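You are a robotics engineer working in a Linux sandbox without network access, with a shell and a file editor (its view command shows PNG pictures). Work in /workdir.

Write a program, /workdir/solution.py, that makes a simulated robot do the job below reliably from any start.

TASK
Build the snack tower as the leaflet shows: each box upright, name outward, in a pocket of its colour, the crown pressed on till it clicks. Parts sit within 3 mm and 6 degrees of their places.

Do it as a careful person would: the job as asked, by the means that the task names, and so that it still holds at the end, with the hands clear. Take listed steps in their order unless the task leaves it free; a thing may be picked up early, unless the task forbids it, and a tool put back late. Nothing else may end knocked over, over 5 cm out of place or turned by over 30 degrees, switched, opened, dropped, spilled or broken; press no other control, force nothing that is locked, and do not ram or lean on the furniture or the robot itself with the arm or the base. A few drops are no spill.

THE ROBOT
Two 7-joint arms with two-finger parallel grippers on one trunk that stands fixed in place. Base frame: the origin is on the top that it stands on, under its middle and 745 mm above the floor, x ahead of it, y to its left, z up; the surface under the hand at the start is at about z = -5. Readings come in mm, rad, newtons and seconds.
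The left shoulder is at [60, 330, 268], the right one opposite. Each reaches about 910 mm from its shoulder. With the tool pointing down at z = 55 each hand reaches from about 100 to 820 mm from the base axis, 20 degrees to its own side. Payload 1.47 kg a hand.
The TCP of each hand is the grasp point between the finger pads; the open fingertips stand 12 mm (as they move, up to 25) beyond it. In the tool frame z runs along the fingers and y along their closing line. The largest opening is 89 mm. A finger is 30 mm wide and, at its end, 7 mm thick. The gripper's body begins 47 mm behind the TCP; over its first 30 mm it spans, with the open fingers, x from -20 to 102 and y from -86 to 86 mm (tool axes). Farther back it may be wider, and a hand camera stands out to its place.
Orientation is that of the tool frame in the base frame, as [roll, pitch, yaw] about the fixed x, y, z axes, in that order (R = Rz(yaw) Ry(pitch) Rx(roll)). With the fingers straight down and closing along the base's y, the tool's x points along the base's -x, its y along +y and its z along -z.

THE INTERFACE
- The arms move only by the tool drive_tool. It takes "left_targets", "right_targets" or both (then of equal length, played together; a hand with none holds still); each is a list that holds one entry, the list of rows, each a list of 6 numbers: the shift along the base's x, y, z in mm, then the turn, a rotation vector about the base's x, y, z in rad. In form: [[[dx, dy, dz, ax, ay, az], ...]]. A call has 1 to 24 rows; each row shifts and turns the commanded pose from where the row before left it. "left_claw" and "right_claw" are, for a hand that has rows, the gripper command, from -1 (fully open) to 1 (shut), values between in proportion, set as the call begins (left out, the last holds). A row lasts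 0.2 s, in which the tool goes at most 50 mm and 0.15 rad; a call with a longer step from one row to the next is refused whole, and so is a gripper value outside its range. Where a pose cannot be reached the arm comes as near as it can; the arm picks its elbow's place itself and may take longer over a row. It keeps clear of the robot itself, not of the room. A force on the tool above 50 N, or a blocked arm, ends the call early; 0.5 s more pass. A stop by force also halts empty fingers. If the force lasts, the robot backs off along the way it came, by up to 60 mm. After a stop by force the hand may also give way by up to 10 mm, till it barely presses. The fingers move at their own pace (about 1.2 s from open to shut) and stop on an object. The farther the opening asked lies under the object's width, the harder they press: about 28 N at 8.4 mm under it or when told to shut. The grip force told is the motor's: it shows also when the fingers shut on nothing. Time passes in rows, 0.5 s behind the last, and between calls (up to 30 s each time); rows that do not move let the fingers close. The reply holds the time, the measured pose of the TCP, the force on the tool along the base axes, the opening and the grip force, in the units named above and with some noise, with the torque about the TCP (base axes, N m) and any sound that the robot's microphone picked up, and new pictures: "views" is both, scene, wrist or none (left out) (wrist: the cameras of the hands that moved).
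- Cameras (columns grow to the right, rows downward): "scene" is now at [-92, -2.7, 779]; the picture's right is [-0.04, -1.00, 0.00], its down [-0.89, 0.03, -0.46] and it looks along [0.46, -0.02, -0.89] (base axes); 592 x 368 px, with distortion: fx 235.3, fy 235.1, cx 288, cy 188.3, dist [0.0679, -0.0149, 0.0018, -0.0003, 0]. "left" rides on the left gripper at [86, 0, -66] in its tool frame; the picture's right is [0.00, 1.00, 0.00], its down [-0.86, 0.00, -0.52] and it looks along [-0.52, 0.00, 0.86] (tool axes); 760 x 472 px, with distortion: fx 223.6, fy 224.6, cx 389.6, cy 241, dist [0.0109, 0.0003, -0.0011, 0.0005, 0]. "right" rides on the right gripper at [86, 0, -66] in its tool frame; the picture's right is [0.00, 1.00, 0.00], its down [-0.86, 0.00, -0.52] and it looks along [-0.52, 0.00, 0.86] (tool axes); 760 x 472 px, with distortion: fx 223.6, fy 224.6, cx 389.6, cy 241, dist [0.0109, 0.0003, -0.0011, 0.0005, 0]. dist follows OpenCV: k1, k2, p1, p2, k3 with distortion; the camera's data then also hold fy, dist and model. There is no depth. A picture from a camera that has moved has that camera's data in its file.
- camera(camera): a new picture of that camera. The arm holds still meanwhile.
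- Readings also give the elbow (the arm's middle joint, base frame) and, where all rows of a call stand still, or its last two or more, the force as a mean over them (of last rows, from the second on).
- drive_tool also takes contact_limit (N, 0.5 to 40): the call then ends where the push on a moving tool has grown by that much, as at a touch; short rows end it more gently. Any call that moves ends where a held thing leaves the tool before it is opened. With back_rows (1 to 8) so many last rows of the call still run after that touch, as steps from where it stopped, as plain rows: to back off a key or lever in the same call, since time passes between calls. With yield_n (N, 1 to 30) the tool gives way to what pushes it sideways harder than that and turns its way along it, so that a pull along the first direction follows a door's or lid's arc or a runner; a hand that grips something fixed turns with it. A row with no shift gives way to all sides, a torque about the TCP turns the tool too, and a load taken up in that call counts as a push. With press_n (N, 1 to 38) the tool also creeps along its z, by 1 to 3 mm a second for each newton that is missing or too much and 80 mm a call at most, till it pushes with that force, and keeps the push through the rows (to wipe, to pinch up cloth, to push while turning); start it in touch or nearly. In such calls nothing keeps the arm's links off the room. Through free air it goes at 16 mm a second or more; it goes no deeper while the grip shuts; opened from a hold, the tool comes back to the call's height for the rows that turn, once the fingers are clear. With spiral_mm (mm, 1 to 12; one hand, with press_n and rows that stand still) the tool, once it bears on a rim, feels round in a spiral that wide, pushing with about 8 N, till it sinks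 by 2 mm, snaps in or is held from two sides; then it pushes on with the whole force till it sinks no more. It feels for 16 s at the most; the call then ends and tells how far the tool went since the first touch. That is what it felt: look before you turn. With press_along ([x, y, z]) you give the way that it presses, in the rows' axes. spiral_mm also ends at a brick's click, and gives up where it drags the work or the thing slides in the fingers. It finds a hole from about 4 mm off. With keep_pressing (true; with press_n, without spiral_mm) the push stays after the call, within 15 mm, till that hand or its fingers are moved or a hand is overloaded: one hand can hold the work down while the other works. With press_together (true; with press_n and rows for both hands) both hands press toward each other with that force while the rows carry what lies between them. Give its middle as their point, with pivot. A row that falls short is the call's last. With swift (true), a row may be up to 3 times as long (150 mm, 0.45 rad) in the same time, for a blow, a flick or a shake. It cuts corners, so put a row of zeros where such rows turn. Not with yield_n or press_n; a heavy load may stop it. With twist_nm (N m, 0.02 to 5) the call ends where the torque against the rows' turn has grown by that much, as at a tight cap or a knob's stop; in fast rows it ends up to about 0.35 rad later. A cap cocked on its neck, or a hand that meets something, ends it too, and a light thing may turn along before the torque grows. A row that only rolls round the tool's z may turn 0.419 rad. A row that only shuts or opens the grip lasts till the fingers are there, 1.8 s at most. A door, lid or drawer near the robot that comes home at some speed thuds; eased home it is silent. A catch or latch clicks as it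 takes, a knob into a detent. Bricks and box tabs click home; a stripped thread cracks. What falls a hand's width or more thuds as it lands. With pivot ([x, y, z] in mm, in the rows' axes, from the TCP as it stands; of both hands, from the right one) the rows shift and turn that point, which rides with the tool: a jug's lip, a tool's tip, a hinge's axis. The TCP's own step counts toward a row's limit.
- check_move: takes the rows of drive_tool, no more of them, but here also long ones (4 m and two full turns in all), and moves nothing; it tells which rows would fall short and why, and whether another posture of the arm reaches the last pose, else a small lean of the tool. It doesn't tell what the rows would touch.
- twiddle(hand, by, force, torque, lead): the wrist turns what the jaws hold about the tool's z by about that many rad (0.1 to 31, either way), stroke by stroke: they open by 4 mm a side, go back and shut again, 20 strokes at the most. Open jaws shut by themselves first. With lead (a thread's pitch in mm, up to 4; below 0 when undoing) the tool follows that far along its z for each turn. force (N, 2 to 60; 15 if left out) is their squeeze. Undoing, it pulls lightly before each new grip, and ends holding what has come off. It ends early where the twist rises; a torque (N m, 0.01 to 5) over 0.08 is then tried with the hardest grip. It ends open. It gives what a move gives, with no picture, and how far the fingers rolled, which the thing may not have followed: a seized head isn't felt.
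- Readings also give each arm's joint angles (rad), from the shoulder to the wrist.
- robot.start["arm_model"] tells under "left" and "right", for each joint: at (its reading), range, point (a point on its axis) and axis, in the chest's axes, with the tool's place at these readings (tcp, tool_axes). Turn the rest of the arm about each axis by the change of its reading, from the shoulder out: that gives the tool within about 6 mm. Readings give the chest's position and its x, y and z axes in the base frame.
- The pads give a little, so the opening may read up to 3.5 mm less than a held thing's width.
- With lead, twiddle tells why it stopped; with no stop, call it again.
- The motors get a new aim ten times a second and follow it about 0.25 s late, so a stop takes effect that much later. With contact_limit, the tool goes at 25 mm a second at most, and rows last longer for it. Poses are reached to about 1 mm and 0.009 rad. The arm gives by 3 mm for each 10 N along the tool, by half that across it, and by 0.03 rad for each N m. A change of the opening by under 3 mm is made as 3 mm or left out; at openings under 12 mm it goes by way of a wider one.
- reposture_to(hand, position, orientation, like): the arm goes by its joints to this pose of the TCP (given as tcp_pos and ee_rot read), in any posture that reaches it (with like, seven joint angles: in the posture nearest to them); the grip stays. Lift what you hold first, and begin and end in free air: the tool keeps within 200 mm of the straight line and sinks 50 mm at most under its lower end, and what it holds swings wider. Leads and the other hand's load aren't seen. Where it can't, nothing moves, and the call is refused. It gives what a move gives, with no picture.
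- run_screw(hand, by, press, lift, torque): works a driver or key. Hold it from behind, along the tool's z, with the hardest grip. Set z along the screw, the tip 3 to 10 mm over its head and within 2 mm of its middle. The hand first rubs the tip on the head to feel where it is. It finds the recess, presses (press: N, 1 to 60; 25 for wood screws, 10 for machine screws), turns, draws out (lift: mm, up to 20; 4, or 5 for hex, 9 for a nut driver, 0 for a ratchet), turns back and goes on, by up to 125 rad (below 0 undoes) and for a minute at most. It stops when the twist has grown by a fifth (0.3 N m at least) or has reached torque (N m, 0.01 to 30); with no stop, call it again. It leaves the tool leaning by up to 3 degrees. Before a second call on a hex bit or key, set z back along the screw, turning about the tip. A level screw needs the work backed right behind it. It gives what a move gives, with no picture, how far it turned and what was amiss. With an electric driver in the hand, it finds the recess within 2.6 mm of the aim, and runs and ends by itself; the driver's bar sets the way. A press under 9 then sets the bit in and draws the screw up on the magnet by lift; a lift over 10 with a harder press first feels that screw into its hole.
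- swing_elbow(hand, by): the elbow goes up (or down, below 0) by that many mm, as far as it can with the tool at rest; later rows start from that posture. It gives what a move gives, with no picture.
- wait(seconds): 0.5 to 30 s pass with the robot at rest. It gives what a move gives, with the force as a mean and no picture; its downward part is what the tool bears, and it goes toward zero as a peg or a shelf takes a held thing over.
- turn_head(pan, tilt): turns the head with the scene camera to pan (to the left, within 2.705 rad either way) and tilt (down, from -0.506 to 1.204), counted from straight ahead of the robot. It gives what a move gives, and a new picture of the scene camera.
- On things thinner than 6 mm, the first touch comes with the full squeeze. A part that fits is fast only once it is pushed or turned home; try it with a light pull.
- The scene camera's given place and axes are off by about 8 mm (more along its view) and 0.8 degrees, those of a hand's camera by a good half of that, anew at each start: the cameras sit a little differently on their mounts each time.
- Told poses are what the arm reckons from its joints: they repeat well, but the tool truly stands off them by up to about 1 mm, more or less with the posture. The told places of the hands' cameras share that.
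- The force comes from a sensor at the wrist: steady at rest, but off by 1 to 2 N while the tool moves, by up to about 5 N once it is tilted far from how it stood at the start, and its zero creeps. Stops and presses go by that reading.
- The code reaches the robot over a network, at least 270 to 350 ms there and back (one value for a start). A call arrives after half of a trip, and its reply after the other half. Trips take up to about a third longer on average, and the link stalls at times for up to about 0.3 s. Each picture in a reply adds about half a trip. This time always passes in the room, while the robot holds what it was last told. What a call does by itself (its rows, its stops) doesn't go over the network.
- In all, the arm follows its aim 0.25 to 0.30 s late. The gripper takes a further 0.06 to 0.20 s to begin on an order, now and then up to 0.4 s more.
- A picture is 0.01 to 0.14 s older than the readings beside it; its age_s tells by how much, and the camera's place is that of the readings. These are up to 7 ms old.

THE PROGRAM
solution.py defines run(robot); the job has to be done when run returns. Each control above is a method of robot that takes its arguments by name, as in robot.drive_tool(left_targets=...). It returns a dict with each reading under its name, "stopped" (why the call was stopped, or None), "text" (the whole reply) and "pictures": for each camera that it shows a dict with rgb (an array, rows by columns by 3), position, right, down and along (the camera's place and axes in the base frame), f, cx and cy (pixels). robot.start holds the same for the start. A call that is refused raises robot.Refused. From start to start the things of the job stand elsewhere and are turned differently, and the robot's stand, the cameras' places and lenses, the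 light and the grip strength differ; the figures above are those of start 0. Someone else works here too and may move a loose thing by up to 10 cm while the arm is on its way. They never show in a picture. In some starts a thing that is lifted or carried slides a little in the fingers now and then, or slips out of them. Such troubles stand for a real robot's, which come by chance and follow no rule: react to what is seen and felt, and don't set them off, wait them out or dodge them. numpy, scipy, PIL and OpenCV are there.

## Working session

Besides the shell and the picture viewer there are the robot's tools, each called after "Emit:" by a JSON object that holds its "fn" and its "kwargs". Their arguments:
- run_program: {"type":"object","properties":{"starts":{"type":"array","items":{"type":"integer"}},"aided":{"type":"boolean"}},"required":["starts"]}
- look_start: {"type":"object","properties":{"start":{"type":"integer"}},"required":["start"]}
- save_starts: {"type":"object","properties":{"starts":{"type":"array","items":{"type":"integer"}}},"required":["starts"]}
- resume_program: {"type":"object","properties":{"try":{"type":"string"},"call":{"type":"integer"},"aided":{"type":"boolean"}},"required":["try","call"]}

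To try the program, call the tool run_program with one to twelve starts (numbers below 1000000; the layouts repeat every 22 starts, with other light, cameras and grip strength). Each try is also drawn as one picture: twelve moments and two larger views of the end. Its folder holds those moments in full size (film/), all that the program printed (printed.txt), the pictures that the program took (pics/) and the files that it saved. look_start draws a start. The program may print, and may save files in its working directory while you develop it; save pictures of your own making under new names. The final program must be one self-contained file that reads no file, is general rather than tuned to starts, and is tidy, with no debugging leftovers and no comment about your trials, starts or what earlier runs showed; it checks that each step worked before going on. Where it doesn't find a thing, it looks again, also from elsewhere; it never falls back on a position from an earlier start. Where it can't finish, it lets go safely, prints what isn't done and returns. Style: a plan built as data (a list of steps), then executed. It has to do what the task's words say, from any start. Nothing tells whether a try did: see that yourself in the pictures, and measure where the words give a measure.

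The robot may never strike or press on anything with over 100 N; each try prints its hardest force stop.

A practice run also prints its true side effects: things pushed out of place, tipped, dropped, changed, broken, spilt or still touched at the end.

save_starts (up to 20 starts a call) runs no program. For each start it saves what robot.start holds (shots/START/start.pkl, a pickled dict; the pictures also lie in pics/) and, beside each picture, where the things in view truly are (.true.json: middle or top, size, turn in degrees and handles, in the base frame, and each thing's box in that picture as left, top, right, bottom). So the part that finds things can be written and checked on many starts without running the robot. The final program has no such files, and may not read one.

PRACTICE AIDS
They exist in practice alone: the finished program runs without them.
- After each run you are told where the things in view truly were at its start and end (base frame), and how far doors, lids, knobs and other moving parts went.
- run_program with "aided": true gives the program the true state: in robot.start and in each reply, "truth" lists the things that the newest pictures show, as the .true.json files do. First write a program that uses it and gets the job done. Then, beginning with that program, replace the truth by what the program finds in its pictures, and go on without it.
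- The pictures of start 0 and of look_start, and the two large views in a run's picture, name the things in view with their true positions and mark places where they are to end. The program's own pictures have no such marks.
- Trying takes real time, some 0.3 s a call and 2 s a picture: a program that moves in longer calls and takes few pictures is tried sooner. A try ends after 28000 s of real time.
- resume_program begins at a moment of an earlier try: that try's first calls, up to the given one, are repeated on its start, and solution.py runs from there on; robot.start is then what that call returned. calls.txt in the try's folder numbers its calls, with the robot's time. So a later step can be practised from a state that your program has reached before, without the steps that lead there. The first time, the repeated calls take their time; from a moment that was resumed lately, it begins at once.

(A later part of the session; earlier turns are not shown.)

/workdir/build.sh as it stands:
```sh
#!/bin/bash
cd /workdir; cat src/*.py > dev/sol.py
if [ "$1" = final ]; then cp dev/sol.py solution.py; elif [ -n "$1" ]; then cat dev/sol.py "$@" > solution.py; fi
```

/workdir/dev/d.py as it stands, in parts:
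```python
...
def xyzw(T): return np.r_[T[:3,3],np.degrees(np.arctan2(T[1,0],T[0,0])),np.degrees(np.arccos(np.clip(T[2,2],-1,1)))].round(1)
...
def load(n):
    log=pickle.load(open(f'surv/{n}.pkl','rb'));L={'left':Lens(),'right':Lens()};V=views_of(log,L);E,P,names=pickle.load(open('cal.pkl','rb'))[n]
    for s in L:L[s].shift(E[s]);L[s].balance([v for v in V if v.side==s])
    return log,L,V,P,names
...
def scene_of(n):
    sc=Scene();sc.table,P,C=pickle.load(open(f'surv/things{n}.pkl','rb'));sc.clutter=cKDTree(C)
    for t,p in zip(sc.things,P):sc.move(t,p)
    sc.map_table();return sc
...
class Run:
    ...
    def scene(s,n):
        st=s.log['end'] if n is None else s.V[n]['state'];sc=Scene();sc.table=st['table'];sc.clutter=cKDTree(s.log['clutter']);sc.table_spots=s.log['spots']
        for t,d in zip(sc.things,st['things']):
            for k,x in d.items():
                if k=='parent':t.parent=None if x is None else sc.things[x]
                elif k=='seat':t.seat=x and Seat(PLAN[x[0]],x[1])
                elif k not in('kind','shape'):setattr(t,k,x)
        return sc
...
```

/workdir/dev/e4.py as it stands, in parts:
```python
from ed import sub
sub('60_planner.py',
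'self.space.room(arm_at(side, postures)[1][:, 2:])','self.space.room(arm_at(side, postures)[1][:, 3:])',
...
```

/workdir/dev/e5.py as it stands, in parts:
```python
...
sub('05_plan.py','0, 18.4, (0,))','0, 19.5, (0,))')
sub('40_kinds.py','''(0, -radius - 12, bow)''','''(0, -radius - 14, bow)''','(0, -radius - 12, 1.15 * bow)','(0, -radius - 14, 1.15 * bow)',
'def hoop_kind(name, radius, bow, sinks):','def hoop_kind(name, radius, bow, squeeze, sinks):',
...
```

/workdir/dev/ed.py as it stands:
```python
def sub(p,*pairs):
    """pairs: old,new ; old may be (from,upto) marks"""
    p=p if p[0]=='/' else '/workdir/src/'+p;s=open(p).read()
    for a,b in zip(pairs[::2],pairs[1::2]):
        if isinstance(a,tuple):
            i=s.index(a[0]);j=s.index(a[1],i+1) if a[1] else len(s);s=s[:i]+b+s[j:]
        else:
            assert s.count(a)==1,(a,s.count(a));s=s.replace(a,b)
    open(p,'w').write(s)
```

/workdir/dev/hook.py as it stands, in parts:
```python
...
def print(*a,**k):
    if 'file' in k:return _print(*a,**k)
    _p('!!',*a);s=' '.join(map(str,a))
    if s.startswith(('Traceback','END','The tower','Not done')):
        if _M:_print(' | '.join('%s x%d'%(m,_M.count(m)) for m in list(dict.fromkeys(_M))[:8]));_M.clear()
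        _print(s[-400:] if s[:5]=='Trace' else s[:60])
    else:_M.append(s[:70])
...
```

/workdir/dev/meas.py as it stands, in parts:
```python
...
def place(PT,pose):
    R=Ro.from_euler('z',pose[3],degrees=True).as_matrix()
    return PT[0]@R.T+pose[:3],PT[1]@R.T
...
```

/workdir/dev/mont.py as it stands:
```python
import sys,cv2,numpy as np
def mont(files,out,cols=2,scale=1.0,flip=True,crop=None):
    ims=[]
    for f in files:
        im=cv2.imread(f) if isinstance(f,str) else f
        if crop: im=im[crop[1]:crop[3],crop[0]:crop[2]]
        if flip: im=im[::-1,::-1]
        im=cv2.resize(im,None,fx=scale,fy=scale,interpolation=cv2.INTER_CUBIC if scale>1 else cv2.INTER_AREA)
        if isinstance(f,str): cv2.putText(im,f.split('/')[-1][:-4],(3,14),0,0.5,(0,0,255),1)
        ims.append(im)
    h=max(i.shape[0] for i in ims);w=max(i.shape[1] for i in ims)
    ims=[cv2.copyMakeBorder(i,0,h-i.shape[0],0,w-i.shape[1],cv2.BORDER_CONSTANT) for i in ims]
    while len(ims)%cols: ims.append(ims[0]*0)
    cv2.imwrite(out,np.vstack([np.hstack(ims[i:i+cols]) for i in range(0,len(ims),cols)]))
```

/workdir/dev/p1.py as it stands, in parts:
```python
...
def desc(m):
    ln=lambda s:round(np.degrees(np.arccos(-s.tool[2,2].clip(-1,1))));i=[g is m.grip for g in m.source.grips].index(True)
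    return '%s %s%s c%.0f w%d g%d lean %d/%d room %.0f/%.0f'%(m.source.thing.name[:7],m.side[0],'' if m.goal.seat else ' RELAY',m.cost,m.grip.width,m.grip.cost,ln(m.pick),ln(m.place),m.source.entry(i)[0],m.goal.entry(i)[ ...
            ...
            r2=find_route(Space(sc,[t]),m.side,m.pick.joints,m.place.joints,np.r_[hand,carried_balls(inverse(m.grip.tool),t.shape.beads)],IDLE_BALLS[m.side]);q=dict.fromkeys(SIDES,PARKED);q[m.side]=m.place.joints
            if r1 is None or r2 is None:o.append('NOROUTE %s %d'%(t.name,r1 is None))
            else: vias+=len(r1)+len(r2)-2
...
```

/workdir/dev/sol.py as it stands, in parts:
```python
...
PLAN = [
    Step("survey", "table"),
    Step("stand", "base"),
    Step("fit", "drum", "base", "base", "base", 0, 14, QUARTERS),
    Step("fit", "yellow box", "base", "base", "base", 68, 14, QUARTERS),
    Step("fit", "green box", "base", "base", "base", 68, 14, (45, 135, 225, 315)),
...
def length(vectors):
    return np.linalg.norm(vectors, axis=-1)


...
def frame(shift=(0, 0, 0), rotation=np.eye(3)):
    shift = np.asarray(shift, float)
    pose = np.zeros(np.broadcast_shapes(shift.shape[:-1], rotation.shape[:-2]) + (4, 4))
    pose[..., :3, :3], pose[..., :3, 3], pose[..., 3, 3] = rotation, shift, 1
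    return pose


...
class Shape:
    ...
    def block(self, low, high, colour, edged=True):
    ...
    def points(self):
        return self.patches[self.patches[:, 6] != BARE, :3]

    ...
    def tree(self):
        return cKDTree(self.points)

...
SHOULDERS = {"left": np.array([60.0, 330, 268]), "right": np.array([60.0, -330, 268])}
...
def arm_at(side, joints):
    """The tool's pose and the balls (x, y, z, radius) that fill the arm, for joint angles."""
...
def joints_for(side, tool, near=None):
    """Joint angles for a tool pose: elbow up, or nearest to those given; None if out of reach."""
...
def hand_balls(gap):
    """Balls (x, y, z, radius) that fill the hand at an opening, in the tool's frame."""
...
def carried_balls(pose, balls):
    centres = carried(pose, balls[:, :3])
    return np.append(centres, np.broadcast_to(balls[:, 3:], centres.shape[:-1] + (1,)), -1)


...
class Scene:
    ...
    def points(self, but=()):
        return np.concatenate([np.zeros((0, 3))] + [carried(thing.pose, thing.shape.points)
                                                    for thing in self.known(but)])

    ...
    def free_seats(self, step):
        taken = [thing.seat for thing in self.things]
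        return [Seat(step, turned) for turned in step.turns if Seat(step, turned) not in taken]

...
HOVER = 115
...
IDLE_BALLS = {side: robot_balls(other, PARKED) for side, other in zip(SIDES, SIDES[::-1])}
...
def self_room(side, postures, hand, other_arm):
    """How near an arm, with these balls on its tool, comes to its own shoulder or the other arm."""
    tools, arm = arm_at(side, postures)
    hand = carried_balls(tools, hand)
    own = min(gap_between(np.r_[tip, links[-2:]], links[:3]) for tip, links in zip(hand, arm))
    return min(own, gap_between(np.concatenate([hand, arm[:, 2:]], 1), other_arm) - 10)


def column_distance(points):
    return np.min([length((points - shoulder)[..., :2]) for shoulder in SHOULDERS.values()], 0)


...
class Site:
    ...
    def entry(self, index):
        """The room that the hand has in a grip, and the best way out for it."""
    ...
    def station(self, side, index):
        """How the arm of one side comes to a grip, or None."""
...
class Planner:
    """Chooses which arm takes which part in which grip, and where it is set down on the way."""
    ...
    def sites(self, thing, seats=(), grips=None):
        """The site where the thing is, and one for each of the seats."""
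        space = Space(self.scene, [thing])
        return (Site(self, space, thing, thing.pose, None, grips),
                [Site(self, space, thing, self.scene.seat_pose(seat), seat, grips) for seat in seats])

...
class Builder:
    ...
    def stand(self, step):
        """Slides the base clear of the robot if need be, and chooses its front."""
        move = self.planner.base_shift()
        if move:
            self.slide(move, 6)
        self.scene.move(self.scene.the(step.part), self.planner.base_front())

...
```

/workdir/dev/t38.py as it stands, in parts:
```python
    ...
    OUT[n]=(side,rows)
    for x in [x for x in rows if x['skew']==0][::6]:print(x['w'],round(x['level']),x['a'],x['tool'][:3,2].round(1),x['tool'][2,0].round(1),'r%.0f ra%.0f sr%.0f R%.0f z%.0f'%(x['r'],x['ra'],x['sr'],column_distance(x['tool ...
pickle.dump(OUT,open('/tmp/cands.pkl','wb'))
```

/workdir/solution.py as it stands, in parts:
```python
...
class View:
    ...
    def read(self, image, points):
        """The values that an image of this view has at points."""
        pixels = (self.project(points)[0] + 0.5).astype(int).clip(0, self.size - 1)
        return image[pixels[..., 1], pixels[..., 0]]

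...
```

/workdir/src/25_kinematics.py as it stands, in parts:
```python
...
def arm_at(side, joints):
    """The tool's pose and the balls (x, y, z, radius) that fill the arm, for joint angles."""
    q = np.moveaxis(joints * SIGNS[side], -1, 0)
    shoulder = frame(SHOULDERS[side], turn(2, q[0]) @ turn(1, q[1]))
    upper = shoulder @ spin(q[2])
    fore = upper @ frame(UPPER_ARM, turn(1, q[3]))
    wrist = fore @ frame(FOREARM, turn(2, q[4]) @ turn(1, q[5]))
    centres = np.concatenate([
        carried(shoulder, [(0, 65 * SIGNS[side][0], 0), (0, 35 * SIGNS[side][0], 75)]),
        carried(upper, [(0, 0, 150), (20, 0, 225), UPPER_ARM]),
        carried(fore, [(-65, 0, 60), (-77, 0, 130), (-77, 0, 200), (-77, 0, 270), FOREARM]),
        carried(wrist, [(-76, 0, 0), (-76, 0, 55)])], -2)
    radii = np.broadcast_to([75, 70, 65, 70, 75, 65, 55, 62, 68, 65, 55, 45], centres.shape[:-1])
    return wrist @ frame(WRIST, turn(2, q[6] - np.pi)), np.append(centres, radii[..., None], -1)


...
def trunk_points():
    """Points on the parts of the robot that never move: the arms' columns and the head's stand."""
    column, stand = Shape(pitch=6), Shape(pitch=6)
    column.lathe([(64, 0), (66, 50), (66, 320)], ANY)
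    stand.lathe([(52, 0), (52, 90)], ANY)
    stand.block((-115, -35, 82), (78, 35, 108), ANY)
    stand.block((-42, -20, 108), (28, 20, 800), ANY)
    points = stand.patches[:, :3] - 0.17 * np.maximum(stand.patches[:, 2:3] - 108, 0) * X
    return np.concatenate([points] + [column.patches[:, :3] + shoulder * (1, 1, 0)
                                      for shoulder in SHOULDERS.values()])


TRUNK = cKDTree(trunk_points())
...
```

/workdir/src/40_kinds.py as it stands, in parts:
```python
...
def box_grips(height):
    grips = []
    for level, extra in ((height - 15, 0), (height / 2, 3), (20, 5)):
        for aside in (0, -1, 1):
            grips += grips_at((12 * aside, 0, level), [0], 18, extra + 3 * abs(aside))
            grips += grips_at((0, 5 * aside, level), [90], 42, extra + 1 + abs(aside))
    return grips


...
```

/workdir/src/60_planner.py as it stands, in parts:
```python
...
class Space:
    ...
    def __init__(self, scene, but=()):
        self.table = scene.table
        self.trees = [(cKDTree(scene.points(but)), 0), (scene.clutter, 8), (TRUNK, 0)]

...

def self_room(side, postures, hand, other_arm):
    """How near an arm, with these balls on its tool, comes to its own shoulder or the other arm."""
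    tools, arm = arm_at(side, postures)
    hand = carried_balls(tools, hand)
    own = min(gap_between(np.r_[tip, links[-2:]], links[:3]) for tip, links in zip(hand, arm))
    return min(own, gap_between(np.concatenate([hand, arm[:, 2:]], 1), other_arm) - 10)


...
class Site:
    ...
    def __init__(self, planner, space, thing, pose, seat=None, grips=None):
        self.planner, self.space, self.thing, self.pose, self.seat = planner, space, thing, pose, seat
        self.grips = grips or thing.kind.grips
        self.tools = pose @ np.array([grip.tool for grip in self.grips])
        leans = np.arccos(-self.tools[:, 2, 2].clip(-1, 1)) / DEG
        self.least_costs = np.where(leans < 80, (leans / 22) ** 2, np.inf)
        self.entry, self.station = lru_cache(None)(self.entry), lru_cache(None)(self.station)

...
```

```bash
cd /workdir/dev && cat > t39.py <<'E'
from d import *
import collections,re
O=pickle.load(open('/tmp/cands.pkl','rb'));pickle.dump(O,open('cands.pkl','wb'))
for n,(side,rows) in O.items():
    out=pickle.load(open(f'../runs/021_start{n}/out.pkl','rb'))
    print(collections.Counter(re.sub(r'[-0-9., ]{2,}',' N ',re.sub('; it does with.*','',v)) for v in out.values()).most_common(9))
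    ok=[i for i in out if 'no clear posture' not in out[i]];print(n,len(ok),collections.Counter((rows[i]['w'],rows[i]['skew']) for i in ok))
    for x in sorted([rows[i] for i in ok],key=lambda x:(abs(x['skew']),-min(x['r'],x['ra'])))[:14]:print(x['w'],x['skew'],round(x['level']),x['a'],x['tool'][:3,2].round(1),x['tool'][2,0].round(1),'r%.0f ra%.0f sr%.0f R%.0f z%.0f'%(x['r'],x['ra'],x['sr'],column_distance(x['tool'][:3,3]),x['tool'][2,3]))
E
python3 t39.py | sed 's/  */ /g'
```

```text
[("right hand would fall short: row N (row N : the arm would meet the robot's body; short by N mm and N rad; no clear posture reaches the last pose from here)", 309), ("right hand would fall short: row N (row N : the arm would meet the robot's body; short by N mm and N rad; no clear posture reaches the last pose from here", 23), ('every row is in reach', 10), ("right hand would fall short: row N (row N : the arm would meet the robot's body; short by N mm and N rad; another posture of the arm reaches the last pose)", 2)]
7 12 Counter({(42, -20): 6, (42, 0): 3, (42, 20): 3})
42 0 12 0 [ 0.1 -0.5 -0.9] -0.5 r6 ra6 sr49 R91 z23
42 0 12 -1 [ 0.1 -0.5 -0.9] -0.5 r9 ra4 sr63 R96 z23
42 0 32 -1 [ 0.1 -0.5 -0.9] -0.5 r22 ra2 sr60 R96 z43
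42 -20 69 -1 [-0.2 -0.8 -0.5] -0.9 r19 ra22 sr103 R102 z72
42 -20 69 -1 [-0.2 -0.8 -0.5] 0.9 r19 ra22 sr2 R102 z72
42 -20 55 -1 [-0.2 -0.8 -0.5] 0.9 r19 ra19 sr17 R102 z58
42 -20 55 -1 [-0.2 -0.8 -0.5] -0.9 r16 ra19 sr111 R102 z58
42 20 12 -1 [ 0.2 -0.4 -0.9] -0.5 r7 ra4 sr114 R96 z23
42 -20 12 -1 [-0.1 -0.7 -0.7] 0.7 r3 ra30 sr35 R99 z19
42 20 12 0 [ 0.3 -0.6 -0.7] 0.7 r3 ra17 sr102 R95 z19
42 20 12 -1 [ 0.3 -0.6 -0.7] 0.7 r3 ra12 sr106 R100 z19
42 -20 32 -1 [-0.2 -0.8 -0.5] 0.9 r17 ra2 sr41 R102 z36
[('every row is in reach', 78), ("left hand would fall short: row N (row N : the arm would meet the robot's body; short by N mm and N rad; no clear posture reaches the last pose from here)", 76), ("left hand would fall short: row N (row N : the arm would meet the robot's body; short by N mm and N rad; no clear posture reaches the last pose from here", 7)]
20 78 Counter({(18, 20): 35, (18, 40): 35, (18, 0): 8})
18 0 56 -1 [ 0.4 -0.9 -0.3] 1.0 r10 ra30 sr92 R132 z54
18 0 42 -1 [ 0.4 -0.9 -0.3] 1.0 r10 ra30 sr101 R132 z40
18 0 56 -1 [ 0.3 -0.8 -0.5] -0.9 r7 ra30 sr135 R130 z59
18 0 56 -1 [ 0.3 -0.8 -0.5] 0.9 r7 ra30 sr42 R130 z59
18 0 26 -1 [ 0.3 -0.8 -0.5] 0.9 r7 ra30 sr70 R130 z29
18 0 42 -1 [ 0.3 -0.8 -0.5] 0.9 r7 ra30 sr55 R130 z45
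18 0 56 -1 [ 0.2 -0.5 -0.9] -0.5 r3 ra27 sr81 R123 z66
18 0 56 -1 [ 0.2 -0.5 -0.9] 0.5 r3 ra28 sr46 R123 z66
18 20 56 -1 [ 0.7 -0.7 -0.3] 1.0 r12 ra30 sr82 R129 z54
18 20 42 -1 [ 0.7 -0.7 -0.3] 1.0 r11 ra30 sr92 R129 z40
18 20 56 -1 [ 0.6 -0.6 -0.5] -0.9 r10 ra30 sr123 R128 z59
18 20 56 -1 [ 0.6 -0.6 -0.5] 0.9 r10 ra30 sr27 R128 z59
18 20 42 -1 [ 0.6 -0.6 -0.5] 0.9 r10 ra30 sr48 R128 z45
18 20 26 -1 [ 0.6 -0.6 -0.5] 0.9 r10 ra30 sr63 R128 z29
```

```bash
cd /workdir/dev && cat > t40.py <<'E'
from d import *
O=pickle.load(open('cands.pkl','rb'));T=[];ok=[];G=[];N=[];A=[]
for n,(side,rows) in O.items():
    out=pickle.load(open(f'../runs/021_start{n}/out.pkl','rb'))
    for i,x in enumerate(rows):T.append(frame(-SHOULDERS[side]*(1,1,0))@x['tool']);ok.append('no clear' not in out[i]);G.append(x['gap']);N.append(n);A.append(x)
T=np.array(T);ok=np.array(ok);G=np.array(G);F={}
for h in range(-25,170,10):
  for y in (0,15,30,45,'g'):
    for x in (0,-15,15,40,85):
      yy=G/2+5 if y=='g' else y+0*G
      P=np.stack([np.einsum('nij,nj->ni',T[:,:3],np.c_[x+0*G,s*yy,-h+0*G,1+0*G]) for s in (-1,1)],1)
      F[h,y,x,'ax']=length(P[...,:2]).min(1)
      for z in (40,60,78,100,150,200,250):F[h,y,x,z]=length(P-z*Z).min(1)
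left=~ok
for k in range(6):
    b=max(F,key=lambda f:(F[f][left]<F[f][ok].min()).sum());th=F[b][ok].min();e=left&(F[b]<th);print(b,round(th,1),e.sum(),'of',left.sum());left&=~e
    if not left.any():break
for R in (66,):
  d=np.array([min(length(B[:,:2])-B[:,3]) for B in [carried_balls(t,hand_balls(int(g))) for t,g in zip(T,G)]]);print(np.sort(d[ok]).round()[:20],np.sort(d[~ok]).round()[::-1][:60])
  c=length(T[:,:3,3]-78*Z);print(np.sort(c[ok]).round()[:20],np.sort(c[~ok&(d>60)]).round()[::-1][:40])
E
python3 t40.py | sed 's/  */ /g'
```

```text
(-5, 15, 0, 'ax') 88.2 330 of 415
(5, 30, 0, 40) 87.8 41 of 85
(5, 0, 0, 100) 108.6 23 of 44
(-25, 'g', 15, 40) 64.6 8 of 21
(-25, 15, -15, 40) 71.2 6 of 13
(-25, 0, 0, 60) 81.9 3 of 7
[65. 65. 65. 65. 66. 66. 68. 68. 68. 68. 68. 68. 68. 69. 69. 69. 69. 69. 69. 69.] [74. 74. 72. 72. 72. 70. 70. 70. 70. 70. 70. 69. 69. 69. 67. 67. 67. 67. 67. 67. 67. 67. 67. 67. 67. 66. 66. 66. 66. 66. 66. 66. 66. 66. 66. 66. 66. 66. 66. 66. 66. 65.
 65. 65. 65. 65. 65. 65. 65. 65. 65. 65. 65. 65. 65. 65. 65. 65. 65. 65.]
[102. 102. 102. 103. 104. 104. 105. 107. 107. 108. 108. 108. 110. 111. 111. 111. 111. 111. 111. 111.] [121. 120. 118. 118. 118. 117. 116. 115. 115. 114. 114. 114. 114. 113. 113. 113. 112. 112. 111. 111. 111. 110. 110. 110. 110. 110. 109. 109. 109. 109. 109. 109. 109.
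 108. 108. 108. 108. 108. 108. 108.]
```

```bash
cd /workdir/dev && cat > e7.py <<'E'
from ed import sub
sub('40_kinds.py','for aside in (0, -1, 1):','for aside in (0, -1, 1, -1.7, 1.7):')
sub('25_kinematics.py','''    stand.block((-115, -35, 82), (78, 35, 108), ANY)
    stand.block((-42, -20, 108), (28, 20, 800), ANY)''','''    stand.block((-113, -33, 84), (75, 33, 105), ANY)
    stand.block((-38, -14, 105), (22, 14, 800), ANY)''','[75, 70, 65, 70, 75, 65, 55, 62, 68, 65, 55, 45]','[75, 70, 65, 70, 75, 65, 55, 62, 68, 62, 50, 42]')
sub('60_planner.py',('        self.trees = [','def self_room'),'''        self.trees = [cKDTree(scene.points(but)), TRUNK, scene.clutter]

    def room(self, balls):
        """The least distance of any of the balls from all that; the clutter is known only roughly."""
        centres, radii = balls[..., :3].reshape(-1, 3), balls[..., 3].ravel()
        parts, trunk, clutter = ((tree.query(centres, distance_upper_bound=radii.max() + 40)[0]
                                  - radii).min() for tree in self.trees)
        table = (centres[:, 2] - radii - self.table).min()
        return min(parts, trunk, max(clutter - 8, 0.4 * clutter), 3 * table + 3, 30)


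''',
'''        self.least_costs = np.where(leans < 80, (leans / 22) ** 2, np.inf)
''','''        free = np.hypot(column_distance(self.tools[:, :3, 3]), self.tools[:, 2, 3] - 78) - 101
        self.least_costs = np.where((leans < 80) & (free > 0),
                                    (leans / 22) ** 2 + (15 - free).clip(0), np.inf)
''')
E
python3 e7.py && cd .. && ./build.sh && cd dev && export OMP_NUM_THREADS=1 && (python3 p1.py 7 10 9 0 4 > /tmp/o1 & python3 p1.py 20 8 12 14 18 15 > /tmp/o2; wait; cat /tmp/o1 /tmp/o2)
```

```text
7 28 rrrllrrrrrrrrlrrrr 5 SHIFT 44 | green b l RELAY c7 w18 g3 lean 15/15 room 13/10 | FAIL yellow box [  40. -251.]
10 84 llrlrllrlrrrllllrrr 6 SHIFT 42 | green b l RELAY c1 w18 g0 lean 0/0 room 12/30 | large h r c19 w52 g3 lean 45/45 room 30/14 | purple  l c19 w42 g2 lean 15/15 room 4/5
9 58 rlrrrllrrrrrllrlrrrr 9 SHIFT 15 | yellow  r c15 w42 g2 lean 15/15 room 6/23 | large h r RELAY c10 w4 g8 lean 0/0 room 22/22 | purple  l RELAY c1 w18 g0 lean 15/15 room 30/30
0 11 lrrrlrlrrlrrrlrrlr 1 
4 31 rrrlrlrlrrrrrrllrrr 4 purple  l RELAY c12 w18 g5 lean 30/30 room 17/30
20 15 rllrrrlrllllrrlrrll 10 purple  l RELAY c45 w18 g5 lean 75/75 room 4/25
8 21 lllllllllrlrlllrrrl 2 large h r RELAY c10 w4 g8 lean 0/0 room 22/22 | purple  r c15 w42 g2 lean 15/15 room 11/8
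12 41 llrrllrllrrrlrrlrrr 7 green b l RELAY c3 w42 g1 lean 15/15 room 16/30 | NOROUTE purple box 0
14 24 llllrllrrrrrrllrrrr 2 large h r RELAY c8 w52 g3 lean 30/30 room 30/30
18 11 llrllllllllrllrlrrl 1 large h l RELAY c9 w4 g8 lean 0/0 room 15/22
15 6 llrllrlrllrrrlrrrr 5 
```

```bash
cd /workdir/dev && export OMP_NUM_THREADS=1 && cat > t41.py <<'E'
from d import *
n=7;c=np.array((40,-251,30));sc=scene_of(n)
t=min(sc.things,key=lambda t:length(t.pose[:3,3]-c));pl=Planner(sc)
for o in sc.things:
    if o.name=='green box':o.pose=None
src,goals=pl.sites(t,sc.free_seats(PLAN[3]));s='right'
for i,g in enumerate(src.grips):
    if not np.isfinite(src.least_costs[i]):continue
    e=src.entry(i);r0=src.space.room(carried_balls(src.tools[i],hand_balls(round(g.width+6))));lo=joints_for(s,src.tools[i])
    if r0<=1.5 or lo is None:continue
    hi=joints_for(s,frame(HOVER*e[1])@src.tools[i],lo);ps=np.array([lo,lo if hi is None else hi]);B=arm_at(s,ps)[1]
    if src.space.room(B[0,3:])>-8:print('w%d g%.1f z%s x%s r0 %.0f e%.0f'%(g.width,g.cost,src.tools[i][:3,2].round(1),src.tools[i][2,0].round(1),r0,e[0]),e[1][2].round(1),'nohi' if hi is None else 'd%.1f'%abs(hi-lo).max(),[[round(src.space.room(b[k:k+1])) for k in range(8,12)] for b in B],round(self_room(s,ps,hand_balls(60),IDLE_BALLS[s])),src.station(s,i) and round(src.station(s,i).cost),column_distance(src.tools[i][:3,3]).round())
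E
python3 t41.py | sed 's/  */ /g'
```

```text
w42 g5.0 z[ 0.1 -0.7 -0.7] x-0.7 r0 7 e6 1.0 d0.5 [[30, 30, 2, 30], [30, 30, 9, 30]] 50 None 96.0
w42 g5.7 z[ 0.1 -0.7 -0.7] x-0.7 r0 10 e9 1.0 d0.5 [[30, 30, -2, 30], [30, 30, 5, 30]] 53 None 99.0
w42 g5.7 z[ 0.1 -0.7 -0.7] x0.7 r0 4 e4 1.0 d0.5 [[30, 30, -2, 30], [30, 30, 5, 30]] -45 None 99.0
w42 g5.7 z[ 0.1 -0.5 -0.9] x-0.5 r0 10 e9 1.0 d0.6 [[-1, 27, 30, 30], [30, 30, 30, 30]] 12 None 96.0
w42 g6.0 z[ 0.1 -0.7 -0.7] x-0.7 r0 2 e0 1.0 d0.5 [[30, 30, 6, 30], [30, 30, 12, 30]] 49 None 91.0
w42 g6.0 z[ 0.1 -0.5 -0.9] x-0.5 r0 2 e2 0.9 d0.4 [[2, 29, 30, 30], [30, 30, 11, 30]] 26 None 88.0
w42 g7.0 z[ 0.1 -0.7 -0.7] x-0.7 r0 2 e2 1.0 d0.5 [[30, 30, 1, 30], [30, 30, 7, 30]] 54 None 96.0
w42 g7.0 z[ 0.1 -0.5 -0.9] x-0.5 r0 7 e6 1.0 d0.6 [[1, 29, 30, 30], [30, 30, 30, 30]] -8 None 93.0
w42 g7.7 z[ 0.1 -0.7 -0.7] x-0.7 r0 2 e2 1.0 d0.5 [[30, 30, -2, 30], [30, 30, 4, 30]] 57 None 99.0
w42 g7.7 z[ 0.1 -0.7 -0.7] x0.7 r0 4 e4 1.0 d2.1 [[30, 30, -2, 30], [30, 30, 4, 30]] 30 None 99.0
w42 g7.7 z[ 0.1 -0.5 -0.9] x-0.5 r0 11 e11 0.9 d0.4 [[0, 29, 30, 30], [30, 30, 3, 30]] 51 None 96.0
```

```bash
cd /workdir/dev && python3 - <<'E'
from ed import sub
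sub('25_kinematics.py','55, 62, 68, 62, 50, 42]','55, 58, 58, 62, 48, 42]')
sub('/workdir/dev/p1.py',"o.append('NOROUTE %s %d'%(t.name,r1 is None))","o.append('NOROUTE %s %d %s %s %s'%(desc(m),r1 is None,m.pick.joints,m.place.joints,xyzw(t.pose)))")
E
cd .. && ./build.sh && cd dev && export OMP_NUM_THREADS=1 && (python3 p1.py 7 2 5 13 16 > /tmp/o1 & python3 p1.py 12 17 19 21 > /tmp/o2; wait; cat /tmp/o1 /tmp/o2)
```

```text
7 37 rrrlrrrrrlrrrrlrrrr 4 SHIFT 44 | yellow  r RELAY c33 w42 g5 lean 30/30 room 9/26
2 10 lrrrrrlrrrrrrrrrrr 1 green b r c16 w18 g0 lean 15/15 room 30/9
5 13 rrrrrrrlrrrrrrrrrr 1 green b r c20 w18 g0 lean 30/30 room 13/4 | purple  r c17 w42 g2 lean 15/15 room 30/5
13 13 lrlllrrllllrlrllrll 3 large h l RELAY c8 w4 g8 lean 0/0 room 22/22
16 16 rllrllrllllrllllrrr 5 large h l RELAY c9 w4 g8 lean 0/0 room 17/22 | purple  l c17 w42 g2 lean 15/15 room 4/5 | purple  l c20 w42 g2 lean 15/15 room 3/8
12 38 llrrllrllrrrlrrlrrr 9 green b l RELAY c3 w42 g1 lean 15/15 room 16/30
17 9 rlrrllrrlrrlrrrrrr 2 
19 7 lrrlrrrlrlrrrrlrrl 0 
21 7 lrlllrrllllllrrrll 1 
```

```bash
cd /workdir
./build.sh dev/hook.py && python3 -c "import ast;ast.parse(open('solution.py').read())"
```

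```text
(no output)
```

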